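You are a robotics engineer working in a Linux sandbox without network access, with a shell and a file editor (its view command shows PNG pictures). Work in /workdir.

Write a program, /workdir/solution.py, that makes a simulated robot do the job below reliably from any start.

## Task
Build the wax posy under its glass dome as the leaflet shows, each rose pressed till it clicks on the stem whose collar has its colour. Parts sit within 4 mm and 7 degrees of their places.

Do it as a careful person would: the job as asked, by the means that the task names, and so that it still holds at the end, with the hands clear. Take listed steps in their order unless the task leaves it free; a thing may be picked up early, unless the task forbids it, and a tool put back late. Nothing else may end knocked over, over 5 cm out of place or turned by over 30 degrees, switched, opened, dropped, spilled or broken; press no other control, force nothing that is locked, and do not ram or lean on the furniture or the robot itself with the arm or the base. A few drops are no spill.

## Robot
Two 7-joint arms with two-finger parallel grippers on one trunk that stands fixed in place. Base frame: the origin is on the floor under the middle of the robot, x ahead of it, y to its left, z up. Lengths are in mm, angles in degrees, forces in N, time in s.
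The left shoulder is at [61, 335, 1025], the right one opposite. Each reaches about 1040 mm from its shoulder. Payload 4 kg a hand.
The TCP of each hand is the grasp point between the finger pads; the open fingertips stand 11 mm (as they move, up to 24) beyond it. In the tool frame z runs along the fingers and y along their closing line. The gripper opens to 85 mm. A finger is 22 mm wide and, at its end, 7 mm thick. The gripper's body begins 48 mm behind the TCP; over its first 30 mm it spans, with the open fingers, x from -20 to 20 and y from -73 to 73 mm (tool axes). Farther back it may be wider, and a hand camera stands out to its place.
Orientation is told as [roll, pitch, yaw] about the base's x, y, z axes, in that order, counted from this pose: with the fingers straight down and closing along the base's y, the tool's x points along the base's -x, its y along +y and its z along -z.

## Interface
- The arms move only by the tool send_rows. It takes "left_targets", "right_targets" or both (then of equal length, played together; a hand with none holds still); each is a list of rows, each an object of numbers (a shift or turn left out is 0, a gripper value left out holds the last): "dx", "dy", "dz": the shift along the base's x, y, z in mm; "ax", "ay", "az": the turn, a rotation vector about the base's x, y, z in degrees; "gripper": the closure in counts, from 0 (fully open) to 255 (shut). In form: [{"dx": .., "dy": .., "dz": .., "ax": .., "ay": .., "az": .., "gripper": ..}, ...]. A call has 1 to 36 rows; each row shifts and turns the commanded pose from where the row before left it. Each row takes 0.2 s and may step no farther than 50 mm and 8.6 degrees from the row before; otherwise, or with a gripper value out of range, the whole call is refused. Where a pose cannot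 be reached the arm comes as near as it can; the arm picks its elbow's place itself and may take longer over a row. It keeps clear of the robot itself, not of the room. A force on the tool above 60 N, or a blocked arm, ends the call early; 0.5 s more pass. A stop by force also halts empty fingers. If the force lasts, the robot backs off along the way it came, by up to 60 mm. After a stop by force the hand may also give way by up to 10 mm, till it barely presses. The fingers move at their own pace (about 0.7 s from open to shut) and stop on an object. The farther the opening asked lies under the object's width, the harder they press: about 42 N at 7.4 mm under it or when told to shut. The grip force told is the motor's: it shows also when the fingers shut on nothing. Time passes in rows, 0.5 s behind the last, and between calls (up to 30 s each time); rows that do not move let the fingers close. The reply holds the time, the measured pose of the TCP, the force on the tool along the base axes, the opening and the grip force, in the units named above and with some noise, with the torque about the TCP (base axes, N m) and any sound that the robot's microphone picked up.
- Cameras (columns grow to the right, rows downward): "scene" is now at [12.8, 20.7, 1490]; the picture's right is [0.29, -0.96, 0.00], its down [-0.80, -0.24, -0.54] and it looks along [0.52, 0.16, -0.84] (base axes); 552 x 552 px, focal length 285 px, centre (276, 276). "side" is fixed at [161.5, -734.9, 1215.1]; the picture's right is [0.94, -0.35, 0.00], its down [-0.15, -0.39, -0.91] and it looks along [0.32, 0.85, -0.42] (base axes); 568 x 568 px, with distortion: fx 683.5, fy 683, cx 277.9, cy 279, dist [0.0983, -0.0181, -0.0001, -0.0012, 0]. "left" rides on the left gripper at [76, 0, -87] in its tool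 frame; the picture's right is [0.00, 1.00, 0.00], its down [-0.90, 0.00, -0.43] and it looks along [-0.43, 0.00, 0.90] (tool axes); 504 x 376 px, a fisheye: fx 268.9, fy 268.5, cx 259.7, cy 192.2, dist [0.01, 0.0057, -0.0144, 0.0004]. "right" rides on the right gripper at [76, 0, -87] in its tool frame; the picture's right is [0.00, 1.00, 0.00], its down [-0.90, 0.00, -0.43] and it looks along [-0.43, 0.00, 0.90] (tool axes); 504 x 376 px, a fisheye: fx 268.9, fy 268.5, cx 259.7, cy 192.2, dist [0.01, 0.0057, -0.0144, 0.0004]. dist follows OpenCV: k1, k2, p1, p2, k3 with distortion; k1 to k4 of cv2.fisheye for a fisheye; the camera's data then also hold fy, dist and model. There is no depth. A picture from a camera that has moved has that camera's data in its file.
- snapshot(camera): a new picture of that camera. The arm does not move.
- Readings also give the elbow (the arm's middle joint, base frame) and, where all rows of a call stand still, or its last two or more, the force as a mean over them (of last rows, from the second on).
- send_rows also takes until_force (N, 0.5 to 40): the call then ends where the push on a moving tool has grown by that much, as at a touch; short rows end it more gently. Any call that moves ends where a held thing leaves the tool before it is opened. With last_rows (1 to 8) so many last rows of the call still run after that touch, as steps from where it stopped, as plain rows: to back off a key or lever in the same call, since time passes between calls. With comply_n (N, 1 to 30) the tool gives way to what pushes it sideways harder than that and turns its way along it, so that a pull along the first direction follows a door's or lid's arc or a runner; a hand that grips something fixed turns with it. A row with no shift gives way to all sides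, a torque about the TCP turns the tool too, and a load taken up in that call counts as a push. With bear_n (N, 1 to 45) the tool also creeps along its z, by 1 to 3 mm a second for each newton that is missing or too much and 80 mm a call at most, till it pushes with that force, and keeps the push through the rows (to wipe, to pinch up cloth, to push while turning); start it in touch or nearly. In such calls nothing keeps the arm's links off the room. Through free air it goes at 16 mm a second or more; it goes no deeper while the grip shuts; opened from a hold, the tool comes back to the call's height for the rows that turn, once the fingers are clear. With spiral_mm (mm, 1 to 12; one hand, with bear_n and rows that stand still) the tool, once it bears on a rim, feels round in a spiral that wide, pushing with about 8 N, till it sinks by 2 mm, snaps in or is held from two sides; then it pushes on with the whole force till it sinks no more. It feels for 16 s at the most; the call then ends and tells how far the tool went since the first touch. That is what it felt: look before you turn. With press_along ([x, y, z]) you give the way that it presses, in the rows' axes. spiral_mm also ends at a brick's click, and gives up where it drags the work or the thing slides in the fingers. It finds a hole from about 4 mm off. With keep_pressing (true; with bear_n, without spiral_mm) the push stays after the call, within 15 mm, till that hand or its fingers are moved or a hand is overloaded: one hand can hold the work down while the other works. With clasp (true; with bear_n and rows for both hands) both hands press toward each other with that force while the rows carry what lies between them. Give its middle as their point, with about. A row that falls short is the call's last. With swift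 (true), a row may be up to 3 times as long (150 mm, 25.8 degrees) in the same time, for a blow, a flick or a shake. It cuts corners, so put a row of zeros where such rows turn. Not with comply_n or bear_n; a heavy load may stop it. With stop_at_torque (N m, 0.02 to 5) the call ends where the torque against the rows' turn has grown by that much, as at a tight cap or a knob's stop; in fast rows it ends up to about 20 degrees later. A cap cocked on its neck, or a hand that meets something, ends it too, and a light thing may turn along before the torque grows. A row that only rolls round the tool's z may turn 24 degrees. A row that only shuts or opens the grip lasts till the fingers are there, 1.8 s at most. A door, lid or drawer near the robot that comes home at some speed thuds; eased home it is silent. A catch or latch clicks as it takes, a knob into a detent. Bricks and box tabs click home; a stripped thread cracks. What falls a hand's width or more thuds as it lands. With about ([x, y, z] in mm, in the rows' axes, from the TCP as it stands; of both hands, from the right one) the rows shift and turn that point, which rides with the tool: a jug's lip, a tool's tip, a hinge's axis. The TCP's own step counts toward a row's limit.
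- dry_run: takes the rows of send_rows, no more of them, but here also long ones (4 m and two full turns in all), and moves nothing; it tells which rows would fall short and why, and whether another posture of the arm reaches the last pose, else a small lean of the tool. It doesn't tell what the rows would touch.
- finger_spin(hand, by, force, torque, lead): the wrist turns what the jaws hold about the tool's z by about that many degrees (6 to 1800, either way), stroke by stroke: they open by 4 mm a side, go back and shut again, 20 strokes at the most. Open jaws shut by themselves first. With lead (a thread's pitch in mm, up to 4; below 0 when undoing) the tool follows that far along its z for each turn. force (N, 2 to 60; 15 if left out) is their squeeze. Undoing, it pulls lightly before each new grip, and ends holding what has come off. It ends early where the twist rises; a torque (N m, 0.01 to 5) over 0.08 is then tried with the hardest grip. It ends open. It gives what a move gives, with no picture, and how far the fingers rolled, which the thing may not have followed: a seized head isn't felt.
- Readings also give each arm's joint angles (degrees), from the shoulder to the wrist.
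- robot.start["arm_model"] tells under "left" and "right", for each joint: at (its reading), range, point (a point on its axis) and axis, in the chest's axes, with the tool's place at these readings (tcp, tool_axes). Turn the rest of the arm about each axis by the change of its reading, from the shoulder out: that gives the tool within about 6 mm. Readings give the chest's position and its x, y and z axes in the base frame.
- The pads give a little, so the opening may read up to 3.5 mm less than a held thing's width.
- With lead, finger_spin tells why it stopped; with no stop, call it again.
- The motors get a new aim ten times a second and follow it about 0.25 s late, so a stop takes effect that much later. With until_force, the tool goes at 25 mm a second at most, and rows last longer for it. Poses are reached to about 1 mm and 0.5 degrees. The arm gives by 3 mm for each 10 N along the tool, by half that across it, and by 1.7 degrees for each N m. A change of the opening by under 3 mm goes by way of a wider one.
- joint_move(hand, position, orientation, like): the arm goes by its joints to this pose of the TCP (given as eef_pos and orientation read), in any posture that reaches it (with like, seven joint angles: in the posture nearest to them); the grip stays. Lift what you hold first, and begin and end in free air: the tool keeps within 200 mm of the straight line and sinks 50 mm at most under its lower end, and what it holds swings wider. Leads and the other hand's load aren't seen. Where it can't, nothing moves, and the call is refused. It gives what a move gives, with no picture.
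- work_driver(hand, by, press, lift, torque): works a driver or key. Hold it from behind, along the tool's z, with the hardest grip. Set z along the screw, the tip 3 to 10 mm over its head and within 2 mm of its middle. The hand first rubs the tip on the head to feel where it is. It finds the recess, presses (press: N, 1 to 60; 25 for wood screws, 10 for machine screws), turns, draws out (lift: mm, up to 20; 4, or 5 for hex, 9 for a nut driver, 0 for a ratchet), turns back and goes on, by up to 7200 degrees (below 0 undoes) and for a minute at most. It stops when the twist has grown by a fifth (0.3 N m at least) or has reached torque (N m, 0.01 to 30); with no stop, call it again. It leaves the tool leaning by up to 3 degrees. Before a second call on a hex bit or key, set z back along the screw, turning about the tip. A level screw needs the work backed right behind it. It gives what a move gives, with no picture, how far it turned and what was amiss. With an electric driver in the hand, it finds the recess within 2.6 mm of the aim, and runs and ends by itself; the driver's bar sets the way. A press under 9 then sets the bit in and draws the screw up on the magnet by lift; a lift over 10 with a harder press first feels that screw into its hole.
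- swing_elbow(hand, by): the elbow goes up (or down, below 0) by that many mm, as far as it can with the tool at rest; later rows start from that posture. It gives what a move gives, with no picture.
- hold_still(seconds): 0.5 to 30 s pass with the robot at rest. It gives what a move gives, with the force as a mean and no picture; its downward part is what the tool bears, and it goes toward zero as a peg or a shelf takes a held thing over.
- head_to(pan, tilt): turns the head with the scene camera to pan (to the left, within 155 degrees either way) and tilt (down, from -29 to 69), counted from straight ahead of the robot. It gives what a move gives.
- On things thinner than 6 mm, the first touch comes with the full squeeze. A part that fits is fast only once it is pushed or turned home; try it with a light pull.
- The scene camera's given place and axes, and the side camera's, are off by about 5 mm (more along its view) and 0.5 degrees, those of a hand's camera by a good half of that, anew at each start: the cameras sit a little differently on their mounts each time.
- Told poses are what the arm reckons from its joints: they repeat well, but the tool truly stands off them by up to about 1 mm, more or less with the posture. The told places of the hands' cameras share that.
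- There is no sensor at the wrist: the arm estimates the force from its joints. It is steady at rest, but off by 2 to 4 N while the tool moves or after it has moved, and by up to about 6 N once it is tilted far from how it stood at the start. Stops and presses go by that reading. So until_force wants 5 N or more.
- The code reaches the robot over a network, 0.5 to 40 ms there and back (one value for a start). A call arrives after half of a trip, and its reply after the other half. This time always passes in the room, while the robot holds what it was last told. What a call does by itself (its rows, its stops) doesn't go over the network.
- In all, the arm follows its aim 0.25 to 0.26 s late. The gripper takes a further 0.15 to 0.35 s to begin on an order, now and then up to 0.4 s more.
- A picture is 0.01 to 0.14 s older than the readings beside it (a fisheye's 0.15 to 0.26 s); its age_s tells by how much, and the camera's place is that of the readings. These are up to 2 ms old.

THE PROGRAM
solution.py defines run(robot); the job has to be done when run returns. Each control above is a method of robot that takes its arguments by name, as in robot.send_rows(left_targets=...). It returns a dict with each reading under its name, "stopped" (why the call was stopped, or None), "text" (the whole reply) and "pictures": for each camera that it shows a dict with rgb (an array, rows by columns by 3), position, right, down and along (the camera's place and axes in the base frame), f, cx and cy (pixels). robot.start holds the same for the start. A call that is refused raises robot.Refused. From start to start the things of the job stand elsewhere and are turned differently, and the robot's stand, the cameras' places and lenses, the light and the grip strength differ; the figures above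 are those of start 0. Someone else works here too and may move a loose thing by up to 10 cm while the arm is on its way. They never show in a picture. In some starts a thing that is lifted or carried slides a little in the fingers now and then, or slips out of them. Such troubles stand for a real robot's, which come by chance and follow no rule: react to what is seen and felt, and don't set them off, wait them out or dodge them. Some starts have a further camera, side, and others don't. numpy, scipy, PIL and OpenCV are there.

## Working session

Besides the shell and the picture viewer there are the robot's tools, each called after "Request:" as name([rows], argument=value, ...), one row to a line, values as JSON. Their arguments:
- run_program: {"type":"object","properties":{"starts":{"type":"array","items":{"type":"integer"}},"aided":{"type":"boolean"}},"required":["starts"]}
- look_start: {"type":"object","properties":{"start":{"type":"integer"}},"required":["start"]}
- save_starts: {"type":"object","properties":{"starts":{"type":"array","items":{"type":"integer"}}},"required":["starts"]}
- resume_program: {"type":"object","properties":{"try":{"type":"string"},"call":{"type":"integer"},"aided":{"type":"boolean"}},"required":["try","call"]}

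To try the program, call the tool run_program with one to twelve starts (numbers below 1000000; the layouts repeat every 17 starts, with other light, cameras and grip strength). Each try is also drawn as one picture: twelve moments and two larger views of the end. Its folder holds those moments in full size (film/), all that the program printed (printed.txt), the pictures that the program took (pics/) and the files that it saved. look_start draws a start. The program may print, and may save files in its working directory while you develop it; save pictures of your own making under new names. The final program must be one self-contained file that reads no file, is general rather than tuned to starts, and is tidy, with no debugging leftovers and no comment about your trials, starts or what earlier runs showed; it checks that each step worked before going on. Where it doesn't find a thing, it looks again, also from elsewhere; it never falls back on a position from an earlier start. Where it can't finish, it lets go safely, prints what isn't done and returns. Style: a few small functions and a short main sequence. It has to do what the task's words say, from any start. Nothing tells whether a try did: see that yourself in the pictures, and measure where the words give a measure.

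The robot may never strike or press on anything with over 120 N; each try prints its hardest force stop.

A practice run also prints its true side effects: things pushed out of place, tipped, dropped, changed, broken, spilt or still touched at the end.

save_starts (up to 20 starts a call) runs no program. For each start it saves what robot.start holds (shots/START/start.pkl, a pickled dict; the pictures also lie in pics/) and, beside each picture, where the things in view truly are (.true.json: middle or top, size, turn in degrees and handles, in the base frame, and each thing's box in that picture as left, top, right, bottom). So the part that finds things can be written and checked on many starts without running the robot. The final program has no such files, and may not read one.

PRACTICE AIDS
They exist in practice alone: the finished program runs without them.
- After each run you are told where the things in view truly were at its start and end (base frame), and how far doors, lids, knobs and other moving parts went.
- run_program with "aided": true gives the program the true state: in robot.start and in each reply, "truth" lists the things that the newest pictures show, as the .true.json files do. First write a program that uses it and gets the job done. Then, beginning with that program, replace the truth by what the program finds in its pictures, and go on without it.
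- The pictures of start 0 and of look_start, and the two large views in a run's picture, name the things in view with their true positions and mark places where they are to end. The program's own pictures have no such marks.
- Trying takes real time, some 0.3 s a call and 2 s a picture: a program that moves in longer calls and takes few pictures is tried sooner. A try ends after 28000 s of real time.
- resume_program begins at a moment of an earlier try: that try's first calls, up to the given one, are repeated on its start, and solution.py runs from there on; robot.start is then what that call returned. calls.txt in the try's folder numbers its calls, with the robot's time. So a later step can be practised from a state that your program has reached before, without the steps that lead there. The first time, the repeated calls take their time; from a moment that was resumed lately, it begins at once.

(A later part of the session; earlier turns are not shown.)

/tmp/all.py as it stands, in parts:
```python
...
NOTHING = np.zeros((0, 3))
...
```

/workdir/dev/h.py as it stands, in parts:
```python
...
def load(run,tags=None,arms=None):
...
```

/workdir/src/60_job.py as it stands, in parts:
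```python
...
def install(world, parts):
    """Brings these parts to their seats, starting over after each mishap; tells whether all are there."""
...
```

Request:
run_program(starts=[0,12,14,5], aided=true)

```text
start 0: the program ran to its end; ended at 405 s after 354 calls; force stops 0; side effects: none; picture: runs/014_start0/film.png
truly, at the start (base frame, mm): green stem holder middle [296.0, 169.0, 756.0], turned -112.0 degrees; short stem middle [459.0, -21.0, 771.0], turned -90.0 degrees; medium stem middle [459.0, -101.0, 777.0], turned -90.0 degrees; long stem middle [459.0, -61.0, 784.0], turned -90.0 degrees; tall stem middle [459.0, -141.0, 798.0], turned -90.0 degrees; wax leaf middle [614.0, -176.0, 743.0], turned -28.0 degrees; wax leaf middle [298.0, -172.0, 743.0], turned 12.0 degrees; wax leaf middle [334.0, -186.0, 743.0], turned 94.0 degrees; glass dome middle [400.0, 353.0, 831.0], turned 123.0 degrees; yellow wax rose middle [499.0, -200.0, 757.0], turned -104.0 degrees; red wax rose middle [334.0, 13.0, 757.0], turned -61.0 degrees; pink wax rose middle [344.0, -129.0, 767.0], turned 18.0 degrees; white wax rose middle [368.0, -63.0, 767.0], turned 138.0 degrees; leaflet middle [634.0, 70.0, 888.0], turned -90.0 degrees; walnut base middle [450.0, 100.0, 753.0], turned -90.0 degrees; stem rest middle [459.0, -81.0, 752.0], turned -90.0 degrees
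truly, at the end (base frame, mm): green stem holder middle [449.0, 100.0, 774.0], turned 149.0 degrees; short stem middle [459.0, -21.0, 771.0], turned -90.0 degrees; medium stem middle [459.0, -101.0, 777.0], turned -90.0 degrees; long stem middle [459.0, -61.0, 784.0], turned -90.0 degrees; tall stem middle [459.0, -141.0, 798.0], turned -90.0 degrees; wax leaf middle [515.0, 294.0, 743.0], turned -26.0 degrees; wax leaf middle [469.0, 134.0, 787.0], turned -31.0 degrees; wax leaf middle [411.0, 100.0, 788.0], turned 87.0 degrees; glass dome middle [400.0, 353.0, 831.0], turned 123.0 degrees; yellow wax rose middle [499.0, -200.0, 757.0], turned -104.0 degrees; red wax rose middle [334.0, 13.0, 757.0], turned -61.0 degrees; pink wax rose middle [344.0, -129.0, 767.0], turned 18.0 degrees; white wax rose middle [368.0, -63.0, 767.0], turned 138.0 degrees; leaflet middle [638.0, 71.0, 888.0], turned -89.0 degrees; walnut base middle [450.0, 100.0, 753.0], turned -90.0 degrees; brass wick pin middle [520.0, 617.0, 807.0], turned -90.0 degrees
Starting over, as the left arm has no free way.
Starting over, as the left arm has no free way.
Starting over, as the left arm has no free way.
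Starting over, as the left arm has no free way.
Starting over, as the left arm has no free way.
ABORTED
t=405

start 12: the program ran to its end; ended at 252 s after 209 calls; force stops 0; side effects: none; picture: runs/014_start12/film.png
truly, at the start (base frame, mm): green stem holder middle [343.0, 192.0, 756.0], turned -85.0 degrees; short stem middle [460.0, -85.0, 771.0], turned -90.0 degrees; medium stem middle [460.0, -165.0, 777.0], turned -90.0 degrees; long stem middle [460.0, -125.0, 784.0], turned -90.0 degrees; tall stem middle [460.0, -205.0, 798.0], turned -90.0 degrees; wax leaf middle [415.0, 175.0, 743.0], turned 115.0 degrees; wax leaf middle [486.0, 184.0, 743.0], turned -20.0 degrees; wax leaf middle [633.0, -220.0, 743.0], turned 1.0 degrees; glass dome middle [473.0, 384.0, 831.0], turned -143.0 degrees; yellow wax rose middle [285.0, -120.0, 755.0], turned 161.0 degrees; red wax rose middle [374.0, -62.0, 757.0], turned 85.0 degrees; pink wax rose middle [351.0, -246.0, 757.0], turned -122.0 degrees; white wax rose middle [312.0, 68.0, 757.0], turned -93.0 degrees; leaf rest middle [525.0, -135.0, 751.0], turned -90.0 degrees; stem rest middle [460.0, -145.0, 752.0], turned -90.0 degrees; rose rest middle [359.0, -139.0, 749.0], turned -84.0 degrees
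truly, at the end (base frame, mm): green stem holder middle [451.0, 50.0, 774.0], turned -90.0 degrees; short stem middle [460.0, -85.0, 771.0], turned -90.0 degrees; medium stem middle [460.0, -165.0, 777.0], turned -90.0 degrees; long stem middle [460.0, -125.0, 784.0], turned -90.0 degrees; tall stem middle [460.0, -205.0, 798.0], turned -90.0 degrees; wax leaf middle [413.0, 50.0, 788.0], turned 92.0 degrees; wax leaf middle [486.0, 184.0, 743.0], turned -20.0 degrees; wax leaf middle [633.0, -220.0, 743.0], turned 1.0 degrees; glass dome middle [473.0, 384.0, 831.0], turned -143.0 degrees; yellow wax rose middle [285.0, -120.0, 755.0], turned 161.0 degrees; red wax rose middle [374.0, -62.0, 757.0], turned 85.0 degrees; pink wax rose middle [351.0, -246.0, 757.0], turned -122.0 degrees; white wax rose middle [312.0, 68.0, 757.0], turned -93.0 degrees; red collar middle [330.0, 570.0, 747.0], turned -76.0 degrees; brass wick pin middle [520.0, 567.0, 807.0], turned -90.0 degrees; black centring cap middle [425.0, 545.0, 748.0], turned -99.0 degrees
Starting over, as the right arm fell short.
Starting over, as the right arm fell short.
Starting over, as the right arm fell short.
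Starting over, as the right arm fell short.
Starting over, as the right arm fell short.
ABORTED
t=252

start 14: the program ran to its end; ended at 1501 s after 1573 calls; force stops 0; side effects: none; picture: runs/014_start14/film.png
truly, at the start (base frame, mm): green stem holder middle [441.0, 55.0, 756.0], turned 170.0 degrees; short stem middle [600.0, -121.0, 771.0], turned -98.0 degrees; medium stem middle [588.0, -200.0, 777.0], turned -98.0 degrees; long stem middle [594.0, -160.0, 784.0], turned -98.0 degrees; tall stem middle [582.0, -239.0, 798.0], turned -98.0 degrees; wax leaf middle [479.0, -81.0, 743.0], turned 131.0 degrees; wax leaf middle [620.0, 153.0, 743.0], turned 80.0 degrees; wax leaf middle [550.0, 129.0, 743.0], turned 117.0 degrees; glass dome middle [585.0, 293.0, 831.0], turned 98.0 degrees; yellow wax rose middle [615.0, -317.0, 757.0], turned -58.0 degrees; red wax rose middle [507.0, -288.0, 757.0], turned 111.0 degrees; pink wax rose middle [431.0, -223.0, 767.0], turned 12.0 degrees; white wax rose middle [434.0, -75.0, 757.0], turned 22.0 degrees; rose rest middle [481.0, -186.0, 749.0], turned -93.0 degrees; stem rest middle [591.0, -180.0, 752.0], turned -98.0 degrees; leaf rest middle [675.0, -185.0, 751.0], turned -90.0 degrees
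truly, at the end (base frame, mm): green stem holder middle [599.0, 1.0, 774.0], turned 151.0 degrees; short stem middle [600.0, -121.0, 771.0], turned -98.0 degrees; medium stem middle [588.0, -200.0, 777.0], turned -98.0 degrees; long stem middle [594.0, -160.0, 784.0], turned -98.0 degrees; tall stem middle [582.0, -239.0, 798.0], turned -98.0 degrees; wax leaf middle [499.0, 214.0, 743.0], turned 117.0 degrees; wax leaf middle [619.0, -34.0, 787.0], turned -149.0 degrees; wax leaf middle [619.0, 35.0, 787.0], turned -29.0 degrees; glass dome middle [585.0, 293.0, 831.0], turned 98.0 degrees; yellow wax rose middle [615.0, -317.0, 757.0], turned -58.0 degrees; red wax rose middle [507.0, -288.0, 757.0], turned 111.0 degrees; pink wax rose middle [431.0, -223.0, 767.0], turned 12.0 degrees; white wax rose middle [434.0, -75.0, 757.0], turned 22.0 degrees; walnut base middle [600.0, 0.0, 753.0], turned -90.0 degrees; rose rest middle [481.0, -186.0, 749.0], turned -93.0 degrees; leaflet middle [789.0, -37.0, 888.0], turned -91.0 degrees
ABORTED
t=1501

start 5: the program ran to its end; ended at 792 s after 696 calls; force stops 0; side effects: none; picture: runs/014_start5/film.png
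truly, at the start (base frame, mm): green stem holder middle [323.0, 362.0, 756.0], turned 96.0 degrees; short stem middle [470.0, -16.0, 771.0], turned -90.0 degrees; medium stem middle [470.0, -96.0, 777.0], turned -90.0 degrees; long stem middle [470.0, -56.0, 784.0], turned -90.0 degrees; tall stem middle [470.0, -136.0, 798.0], turned -90.0 degrees; wax leaf middle [316.0, 248.0, 743.0], turned 44.0 degrees; wax leaf middle [372.0, 18.0, 743.0], turned 15.0 degrees; wax leaf middle [504.0, -190.0, 743.0], turned 36.0 degrees; glass dome middle [464.0, 315.0, 831.0], turned -100.0 degrees; yellow wax rose middle [381.0, -187.0, 757.0], turned 42.0 degrees; red wax rose middle [285.0, -204.0, 757.0], turned 50.0 degrees; pink wax rose middle [377.0, -87.0, 767.0], turned 60.0 degrees; white wax rose middle [309.0, 28.0, 757.0], turned 118.0 degrees; leaflet middle [635.0, 94.0, 888.0], turned -90.0 degrees; walnut base middle [450.0, 100.0, 753.0], turned -90.0 degrees; stem rest middle [470.0, -76.0, 752.0], turned -90.0 degrees
truly, at the end (base frame, mm): green stem holder middle [450.0, 100.0, 774.0], turned 150.0 degrees; short stem middle [470.0, -16.0, 771.0], turned -90.0 degrees; medium stem middle [470.0, -96.0, 777.0], turned -90.0 degrees; long stem middle [470.0, -56.0, 784.0], turned -90.0 degrees; tall stem middle [470.0, -136.0, 798.0], turned -90.0 degrees; wax leaf middle [470.0, 135.0, 787.0], turned -30.0 degrees; wax leaf middle [281.0, 146.0, 748.0], turned 47.0 degrees; wax leaf middle [470.0, 67.0, 788.0], turned -148.0 degrees; glass dome middle [464.0, 315.0, 831.0], turned -100.0 degrees; yellow wax rose middle [381.0, -187.0, 757.0], turned 42.0 degrees; red wax rose middle [285.0, -204.0, 757.0], turned 50.0 degrees; pink wax rose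 middle [377.0, -87.0, 767.0], turned 60.0 degrees; white wax rose middle [309.0, 28.0, 757.0], turned 118.0 degrees; walnut base middle [450.0, 100.0, 753.0], turned -90.0 degrees; rose rest middle [361.0, -87.0, 749.0], turned -90.0 degrees; stem rest middle [470.0, -76.0, 752.0], turned -90.0 degrees
Starting over, as the leaf is no longer held.
Starting over, as the left arm has no free way.
Starting over, as there is no way to take the leaf.
Starting over, as there is no way to take the leaf.
Starting over, as there is no way to take the leaf.
ABORTED
t=792
```

```bash
cd /workdir; cat > dev/tr.sh <<'EOF'
#!/bin/sh
# dev/tr.sh run from to : compact trace
awk -v a=${2:-0} -v b=${3:-99999} '$1+0>=a && $1+0<=b' runs/$1/trace.txt | grep -vE "^ *[0-9.]+      [a-z]+ .*(at|None)|SURVEY|elbow" | grep -vE "${4:-NOTHING}" | sed -E 's/ +/ /g; s/\[ /[/g; s/array//g; s/, dtype=int32//; s/<install[_a-z<>]*//; s/true tilt/tt/' | cut -c1-${W:-170}
EOF
chmod +x dev/tr.sh; dev/tr.sh 014_start0 270 340; echo; dev/tr.sh 014_start12 140 252
```

```text
 271.7 look 35 look_from<inspect [460. 359.8 913. 28.3 -0.1 0.3] j [-34 28 -42 105 22 55 134]
 275.5 look 36 look_from<inspect [519.5 294.5 854.6 19.9 -0.1 -0. ] j [-20 39 -39 98 30 52 129]
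 275.5 INSPECT leaf score 0.93 at [551.3 351.9 743.8] tilt 73 yaw 11 ERR [-0.7 0.9 0.8] tt 73 yaw 11.0 cpu 3
 275.5 PLAN leaf left direct cost 2.1 [547.8 369.9 765.7 101.1 -44.2 -8.6] open 36 lean 28 cpu 0.1
 287.8 look 37 take [547.9 369. 835.3 101. -44.2 -8.5] j [-35 49 -8 92 -41 61 135]
 287.8 still True score 0.93/0.93 moved [1.3 0.8 -0. ] at [552.6 352.7 743.8] tilt 73 yaw 11 ERR [0.6 1.7 0.8] tt 73 yaw 11.0
 289.8 look 38 take [548.8 370.9 796.2 101. -44.2 -8.5] j [-35 54 -9 92 -42 58 138]
 289.8 still True score 0.96/0.93 moved [-0.3 -0.2 -0. ] at [552.3 352.5 743.8] tilt 73 yaw 11 ERR [0.3 1.5 0.8] tt 73 yaw 11.0
 293.5 take True opening 22.9 F [-3.0, 0.2, -0.6]
 301.7 look 39 aim<put [460.6 120.4 900.5 59.8 24.4 -14. ] j [56 33 16 97 22 58 65]
 301.7 refresh holder share 0.83 presence 0.85 moved [0.4 0.3 0.5] at [449.5 101.4 773.7] tilt 0 yaw -1 ERR [0.5 1.4 -0.3] tt 0 yaw 149.0
 301.7 hold share 0.87 moved [-0.6 -0.4 3.6] [-0.2 -2.7 1. ] at [470.3 136.9 874.7] tilt 3 yaw -31 ERR [0.3 1.9 0.7] tt 4 yaw -32.0
 304.0 look 40 aim<put [459.4 118.9 859.4 60.1 21.4 -13.3] j [54 35 14 101 21 50 63]
 304.0 refresh holder share 0.85 presence 0.81 moved [0.1 -0.1 0. ] at [449.6 101.2 773.7] tilt 0 yaw -1 ERR [0.6 1.2 -0.3] tt 0 yaw 149.0
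 311.1 feel left 0.3 of 11 xy [0.1 -0.1] F [-1.2, -0.6, 4.0]
 312.0 look 41 insert<put [459.8 118.6 814.7 60.1 21.9 -13.3] j [54 41 14 102 22 44 60]
 312.0 slid False share 0.52 [-0.1 0.1 0.3] [-0.2 -0.6 0.4] at [469.2 134. 788.1] tilt 0 yaw -31 ERR [1.2 2. 0.1] tt 2 yaw -32.0
 315.1 look 42 put [459.6 118.9 854.4 60.1 21.8 -13.2] j [53 36 14 101 21 50 62]
 315.1 refresh leaf share 0.67 presence 1.00 moved [0.2 0.2 -0. ] at [469.8 135.2 787.4] tilt 3 yaw -31 ERR [0.8 1.2 0.4] tt 4 yaw -31.0
 321.1 PLAN leaf right ROUGH cost 6.2 [617. -173.3 767.6 -285. 29. -7.8] open 36 lean 102 cpu 0.6
 331.7 look 43 take [617.4 -174. 838. -285.1 28.9 -8. ] j [-3 44 -7 90 -36 42 -79]
 331.7 still True score 0.84/0.88 moved [-0.2 -0.6 0. ] at [614.4 -176.7 743.8] tilt 73 yaw -27 ERR [0.4 -0.7 0.8] tt 73 yaw -28.0
 333.9 look 44 take [616.9 -173.8 797.5 -284.5 29.5 -7.4] j [-5 49 -8 90 -37 38 -75]
 333.9 still True score 0.84/0.88 moved [-0.2 -0.1 0. ] at [614.2 -176.8 743.8] tilt 73 yaw -27 ERR [0.2 -0.8 0.8] tt 73 yaw -28.0
 337.4 take True opening 23.1 F [0.2, 2.1, -1.4]

 141.3 look 18 aim<put [453.2 48.6 863.5 149.8 6.1 10.5] j [51 44 29 81 -20 72 11]
 141.3 refresh base share 0.65 presence 0.44 moved [1. 0.5 1. ] at [450.9 50.1 754.4] tilt 0 ERR [0.9 0.1 1.4] tt 0 yaw -90.0
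 141.3 hold share 0.88 moved [0.1 -0.6 -0.6] [0.1 0.3 0.3] at [450.4 51. 835. ] tilt 0 yaw -0 ERR [0.4 -0. 0. ] tt 0 yaw -90.0
 143.8 look 19 aim<put [454.3 47. 838.3 149.8 6.3 10.9] j [50 46 28 81 -21 70 12]
 143.8 refresh base share 0.74 presence 0.27 moved [-0.3 0.3 0.2] at [450.6 50.4 754.5] tilt 0 ERR [0.6 0.4 1.5] tt 0 yaw -90.0
 149.7 feel left -0.6 of 9 xy [1. -0.2] F [0.1, -0.2, 0.9]
 150.6 look 20 insert<put [454.6 47.8 803. 149.7 6.1 10.4] j [50 49 28 83 -22 65 13]
 150.6 slid False share 0.86 [-0.5 -0.3 0.1] [-0. -0.3 0.1] at [451.8 50.2 774.5] tilt 0 yaw -0 ERR [0.8 0.2 0.5] tt 0 yaw -90.0
 153.6 look 21 put [454.1 48.3 842.7 149.7 6.1 10.4] j [50 46 28 82 -21 69 12]
 153.6 refresh holder share 0.96 presence 0.80 moved [0.8 0.2 -1.2] at [451.4 50.6 773.9] tilt 0 yaw -0 ERR [0.4 0.6 -0.1] tt 0 yaw -90.0
 163.7 look 22 look_from<inspect [377.3 236.6 853.1 7.9 0.2 -0.2] j [10 20 -6 123 4 35 150]
 167.2 look 23 look_from<inspect [317.9 171.7 854.2 0. -0.3 0.5] j [21 18 -11 128 5 34 142]
 170.7 look 24 look_from<inspect [377. 106.6 853.4 0. 0. -0.4] j [28 26 -9 113 6 40 138]
 170.7 INSPECT leaf score 0.91 at [413.8 175.4 743.1] tilt 73 yaw 115 ERR [-1.2 0.4 0.1] tt 73 yaw 115.0 cpu 5
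 192.1 look 25 look_from<inspect [579.3 -145.6 859.4 -5.6 -0. -0.2] j [0 48 -37 78 30 63 132]
 195.4 look 26 look_from<inspect [539.5 -211.6 853.5 -10.8 -0. 0.3] j [-8 42 -37 91 29 56 131]
 198.9 look 27 look_from<inspect [599.9 -276.9 854.8 -19. -0.5 -0.2] j [-13 46 -34 81 28 60 133]
 198.9 INSPECT leaf score 0.88 at [632.2 -220.3 743.1] tilt 73 yaw 1 ERR [-0.8 -0.3 0.1] tt 73 yaw 1.0 cpu 4
 198.9 PLAN leaf right direct cost 1.7 [397.3 167.6 765. -154.7 19.2 -40.7] open 36 lean 28 cpu 0.2
 212.1 look 28 take [397.7 167.5 835.5 -154.8 19.1 -40.9] j [89 44 26 111 -74 -14 28]
 212.1 still True score 0.97/0.91 moved [0.2 -1.1 -0. ] at [414. 174.3 743.1] tilt 73 yaw 115 ERR [-1. -0.7 0.1] tt 73 yaw 115.0
 214.2 look 29 take [397.4 166.6 794.7 -154.8 19. -40.8] j [83 49 19 111 -63 -21 16]
 214.2 still True score 0.91/0.91 moved [-0.3 -0.2 -0. ] at [413.7 174.2 743.1] tilt 73 yaw 115 ERR [-1.3 -0.8 0.1] tt 73 yaw 115.0
 217.8 take True opening 22.7 F [1.7, 1.2, 0.0]
 217.8 dry right hand would fall short: row 4, 5, 6 (row 4: joint 7 at its end (1 is at the shoulder); short by 37.0 mm and 29.0 degrees; another posture of the arm reach
 227.3 look 30 aim<put [428.8 49.2 901.7 -180.4 0.4 28.1] j [24 57 -30 53 -174 -93 132]
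 227.3 refresh holder share 0.96 presence 0.89 moved [-0.6 -1.3 -0.7] at [450.9 49.3 773.2] tilt 0 yaw -1 ERR [-0.1 -0.7 -0.8] tt 0 yaw -90.0
 227.3 hold share 0.66 moved [1.5 1. 0.7] [-0.1 -0.5 -0.9] at [414.1 49.3 876.6] tilt 1 yaw 91 ERR [0.1 0.3 0.6] tt 1 yaw 94.0
 229.6 look 31 aim<put [426.2 49.4 857.6 -181.9 0.2 26.9] j [20 62 -42 58 -163 -87 124]
 229.6 refresh holder share 0.93 presence 0.80 moved [0. 0.2 0.1] at [450.9 49.5 773.4] tilt 0 yaw -1 ERR [-0.1 -0.5 -0.6] tt 0 yaw -90.0
 236.3 feel left 0.6 of 11 xy [0.2 0.7] F [0.0, -0.2, 5.0]
 237.2 look 32 insert<put [427.3 50.4 813.4 -181.7 0.2 27.2] j [18 68 -50 59 -155 -85 121]
 237.2 slid False share 0.55 [-1.3 0.1 1.5] [0.2 -2.9 -0.6] at [413. 50.5 788. ] tilt 0 yaw 89 ERR [0. 0.5 0. ] tt 1 yaw 93.0
 240.4 look 33 put [427. 50. 852.7 -181.7 0.2 27.2] j [17 65 -51 57 -156 -89 120]
 240.4 refresh leaf share 0.58 presence 1.00 moved [-0.2 0.1 -0.2] at [411.8 50. 787. ] tilt 2 yaw 89 ERR [-1.2 0. -1. ] tt 0 yaw 92.0
 245.1 reply {'right hand out of reach, approached as far as the arm can': 'row 11 (row 11: joint 6, 7 at its end (1 is at the shoulder); short by 21.0 mm and 4.0 degrees
 245.1 MISHAP the right arm fell short go<travel<use (([353.5, -362.1, 1048.7, -113.1, -0.1, 6.9]), ([-49, 63, -125, 101, -133, -117, 175]))
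 246.9 reply {'right hand out of reach, approached as far as the arm can': 'row 1 (row 1: joint 6, 7 at its end (1 is at the shoulder); short by 17.0 mm and 0.0 degrees)'
 246.9 MISHAP the right arm fell short go<let_go<recover (([353.4, -360.7, 1051.6, -113. , -0. , 6.9]), ([-49, 63, -125, 100, -134, -117, 175]))
 248.8 reply {'right hand out of reach, approached as far as the arm can': 'row 1 (row 1: joint 6, 7 at its end (1 is at the shoulder); short by 17.0 mm and 0.0 degrees)'
 248.8 MISHAP the right arm fell short go<let_go<recover (([352.5, -360.3, 1055. , -113.5, 0.1, 6.4]), ([-50, 62, -126, 100, -134, -117, 175]))
 250.4 reply {'right hand out of reach, approached as far as the arm can': 'row 1 (row 1: joint 6, 7 at its end (1 is at the shoulder); short by 17.0 mm and 0.0 degrees)'
 250.4 MISHAP the right arm fell short go<let_go<recover (([352.3, -359.1, 1058. , -113.4, 0.1, 6.5]), ([-49, 62, -126, 100, -134, -117, 175]))
```

```bash
cd /workdir && dev/tr.sh 014_start14 200 420 "look|refresh|still"; echo; dev/tr.sh 014_start5 130 520 "look|refresh|still True"
```

```text
 225.8 INSPECT leaf score 0.87 at [549.5 128.2 742.2] tilt 71 yaw 116 ERR [-0.5 -0.8 -0.8] tt 73 yaw 117.0 cpu 5
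 244.7 INSPECT leaf score 0.81 at [477.4 -82.6 743.5] tilt 73 yaw 132 ERR [-1.6 -1.6 0.5] tt 73 yaw 131.0 cpu 5
 244.7 PLAN leaf left direct cost 2.2 [533.6 120.5 764.7 206.3 18.8 -38.9] open 36 lean 28 cpu 0.2
 268.2 take True opening 22.8 F [0.2, 2.0, 0.2]
 279.1 hold share 0.89 moved [0.3 -0.1 0.8] [-0. 3. 1.1] at [617.8 32.7 877.1] tilt 3 yaw -31 ERR [-0.2 0.7 0.1] tt 2 yaw -33.0
 281.0 hold share 0.92 moved [-0.5 -0.1 -0.1] [0.4 0.6 0.3] at [618.2 34.3 877.7] tilt 1 yaw -31 ERR [0.2 1.3 0.7] tt 2 yaw -32.0
 290.4 feel left 0.9 of 11 xy [0.2 -0. ] F [-0.1, 2.0, 3.9]
 291.4 slid False share 0.55 [-0.2 0.1 1. ] [-0.1 -1.6 0.5] at [617.6 34.6 788.9] tilt 0 yaw -30 ERR [-0.4 1.6 0.9] tt 2 yaw -31.0
 294.4 PLAN leaf left direct cost 2.4 [599.8 155.8 765.4 170.7 -7.3 -44.4] open 36 lean 28 cpu 0.1
 309.7 take True opening 22.8 F [1.7, 1.1, -0.7]
 321.3 hold share 0.80 moved [-1.9 0.1 2.6] [0.3 2. -1.4] at [618. -34.1 876.1] tilt 2 yaw -149 ERR [1. -2.1 0.1] tt 1 yaw -146.0
 330.5 feel left 0.7 of 11 xy [-0.2 -0.5] F [1.7, 1.2, 1.1]
 331.4 slid False share 0.54 [-0. 0.1 -0. ] [0. -0.8 -0.4] at [618.7 -33.5 788.4] tilt 0 yaw -151 ERR [0.7 -1.5 0.4] tt 3 yaw -147.0
 334.6 PLAN leaf left ROUGH cost 5.7 [470.9 -84.5 766.7 180. 0. 0. ] open 45 lean 73 cpu 0.8
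 349.0 take True opening 24.4 F [1.3, 2.2, 0.8]
 361.7 feel left -0.0 of 11 xy [0.3 0.2] F [0.3, 0.9, 0.2]
 365.1 laid down [489.2 183.9 836.4 178.8 0.2 0.3]
 385.5 INSPECT leaf score 0.87 at [500.7 186.5 743.5] tilt 73 yaw 116 ERR [-2.3 -0.5 0.5] tt 73 yaw 117.0 cpu 3
 385.5 PLAN leaf left ROUGH cost 2.2 [492.9 182.7 767.4 30. 0. 0. ] open 36 lean 73 cpu 0.7
 399.9 take True opening 22.8 F [-1.1, 1.6, -0.2]
 410.2 feel left -0.4 of 11 xy [0.1 -0.2] F [-0.1, 2.7, 1.4]
 412.8 laid down [489. 179. 838.4 30. -0.3 0.1]

 139.7 feel left -1.1 of 11 xy [0.4 -1.1] F [-1.4, -2.1, 2.9]
 142.1 laid down [308.3 119.4 838.4 136.1 0.3 -0.1]
 159.1 INSPECT leaf score 0.98 at [314.2 113.4 744. ] tilt 73 yaw 46 ERR [-0.8 0.4 1. ] tt 73 yaw 46.0 cpu 7
 172.9 dry right hand would fall short: row 6, 7, 8 (row 6: the arm would meet the other arm; short by 40.0 mm and 0.0 degrees; another posture of the arm reaches the las
 172.9 dry right hand would fall short: row 6, 7, 8 (row 6: the arm would meet the other arm; short by 40.0 mm and 0.0 degrees; another posture of the arm reaches the las
 172.9 dry right hand would fall short: row 6, 7, 8 (row 6: the arm would meet the other arm; short by 46.0 mm and 0.0 degrees; another posture of the arm reaches the las
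 172.9 dry right hand would fall short: row 6, 7, 8 (row 6: the arm would meet the other arm; short by 46.0 mm and 0.0 degrees; another posture of the arm reaches the las
 172.9 PLAN leaf right direct cost 5.9 [302.7 124.4 767.1 -223.7 -25.6 -26.7] open 36 lean 36 cpu 0.7
 191.7 take True opening 22.9 F [-1.7, -0.4, 0.1]
 193.5 reply {'heard': 'thud'}
 193.5 MISHAP the leaf is no longer held send<go<travel (([302.9, 123.8, 901.1, -223.9, -25.3, -26.7]), ([-91, -50, -156, 69, 15, 78, -119]))
 299.2 INSPECT leaf score 0.94 at [281.2 145.4 748.1] tilt 115 yaw 47 ERR [0.2 -0.6 0.1] tt 115 yaw 47.0 cpu 8
 299.2 PLAN leaf left ROUGH cost 2.6 [312.5 250.6 768.1 135. 21.2 21.2] open 36 lean 103 cpu 2.3
 322.6 take True opening 22.9 F [-0.8, -0.7, 0.8]
 334.2 feel left -0.3 of 11 xy [-0.3 0.1] F [-0.7, -1.5, -1.0]
 336.6 laid down [310.3 355.7 838.2 106. 28.8 8.3]
 437.6 INSPECT leaf score 0.91 at [281.5 145.5 747.3] tilt 114 yaw 47 ERR [0.5 -0.5 -0.7] tt 115 yaw 47.0 cpu 4
 437.6 PLAN leaf left direct cost 3.5 [306.5 370.8 766.2 103.4 -43.8 -10.5] open 36 lean 28 cpu 0.1
 457.1 take True opening 22.9 F [0.2, 0.5, 2.0]
 465.2 hold share 0.88 moved [-1.2 0. 1.9] [0.1 0.8 1. ] at [469.5 133.9 876.8] tilt 1 yaw -32 ERR [0.5 0.9 0.8] tt 0 yaw -33.0
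 474.3 feel left 0.1 of 11 xy [-0.4 0.2] F [-0.9, 0.4, -0.5]
 475.2 slid False share 0.53 [-0.6 0.1 0.2] [-0.1 -1. 0.5] at [469.5 133.9 788.1] tilt 0 yaw -30 ERR [0.5 0.9 0.1] tt 1 yaw -32.0
 484.8 PLAN leaf right ROUGH cost 3.7 [497.5 -182.1 768.8 -240. 13. 7.5] open 36 lean 88 cpu 1.2
 502.3 take True opening 22.9 F [-0.3, 0.7, -2.1]
 517.8 feel left -0.8 of 11 xy [0.3 0.4] F [0.6, 0.5, 0.5]
```

```bash
cd /workdir && dev/tr.sh 014_start0 337 410 "refresh|still" | head -12; dev/tr.sh 014_start5 517 700 "refresh|still|hold|slid|feel" | grep -vE "look.*(aim|take|put)" | head -14; python3 - <<'EOF'
import pickle,glob,numpy as np
s=pickle.load(open(sorted(glob.glob('/workdir/shots/*/start.pkl'))[0],'rb'))
for j in (lambda m:m['joints'] if 'joints' in m else m)(s['arm_model']['left']): print(j)
EOF
```

```text
 337.4 take True opening 23.1 F [0.2, 2.1, -1.4]
 355.8 feel left -1.3 of 11 xy [1. -0.3] F [-0.2, -0.4, -0.7]
 358.3 laid down [518.9 295.7 836.9 -284.4 28.9 -7.3]
 375.7 look 45 look_from<inspect [491.5 364.7 858.7 28.9 -0. -0.1] j [2 29 10 105 -7 45 162]
 379.9 look 46 look_from<inspect [371.6 300.5 913.6 19.3 0.3 0.1] j [8 11 4 121 0 47 156]
 384.3 look 47 look_from<inspect [489.9 234.7 855.1 11.8 0. -0.1] j [14 30 3 103 -2 45 158]
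 384.3 INSPECT leaf score 0.94 at [514.7 294.1 743.8] tilt 73 yaw -26 ERR [-0.3 0.1 0.8] tt 73 yaw -26.0 cpu 2
 384.3 PLAN leaf left direct cost 2.9 [522.6 310.6 765.7 64.4 -40.6 19.4] open 36 lean 28 cpu 0.1
 392.3 look 48 take [522.8 310.4 835.2 64.7 -40.8 19.4] j [-17 55 1 75 -32 84 147]
 394.2 look 49 take [523.5 311. 795.3 63.6 -40.2 20.1] j [-16 59 2 74 -32 82 150]
 394.2 take False opening 36.4 F [-2.5, 0.7, 0.2]
 394.2 MISHAP the left arm has no free way travel<inspect (([523.5, 311. , 795.3, 63.6, -40.2, 20.1]), ([-16, 59, 2, 74, -32, 82, 150]))
 520.3 laid down [369.1 211.4 838.7 -208.7 7.2 13.2]
 537.1 look 61 look_from<inspect [340.2 275.7 855.2 13.1 0. 0. ] j [15 15 5 131 -2 32 159]
 540.6 look 62 look_from<inspect [289.7 210.3 854.1 -0.1 -0.1 0.1] j [26 13 0 135 0 30 152]
 544.2 look 63 look_from<inspect [341. 145.9 855.1 -0.2 -0.1 -0.4] j [31 20 -1 123 1 35 145]
 544.2 INSPECT leaf score 0.96 at [375.5 209.1 744.3] tilt 73 yaw 65 ERR [-1.5 0.1 1.3] tt 73 yaw 64.0 cpu 5
 554.0 PLAN leaf right direct cost 4.1 [358.9 216.9 766.2 -205.2 -19.2 -40.7] open 36 lean 28 cpu 0.1
 571.6 take True opening 22.9 F [-1.8, -0.2, 0.1]
 599.6 MISHAP there is no way to take the leaf choose (([462. , 81.1, 852.5, -61.3, -25. , -13.3]), ([-111, -58, -150, 58, 1, 77, 68]))
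 690.8 look 80 look_from<inspect [290.2 205.4 846.6 0.1 0. 0. ] j [27 15 -1 136 0 28 151]
 694.2 look 81 look_from<inspect [290.4 140.2 847.2 0.1 0. 0. ] j [37 18 -2 129 1 31 139]
 697.5 look 82 look_from<inspect [290.5 76. 846.8 -0.4 -0.5 -0.1] j [45 22 -2 122 1 34 131]
 697.5 INSPECT leaf score 0.92 at [281.6 145.3 747.2] tilt 114 yaw 47 ERR [0.6 -0.7 -0.8] tt 115 yaw 47.0 cpu 4
 697.5 MISHAP there is no way to take the leaf choose (([290.5, 76. , 846.8, -0.4, -0.5, -0.1]), ([45, 22, -2, 122, 1, 34, 131]))
at
range
point
axis
slides
tcp
tool_axes
```

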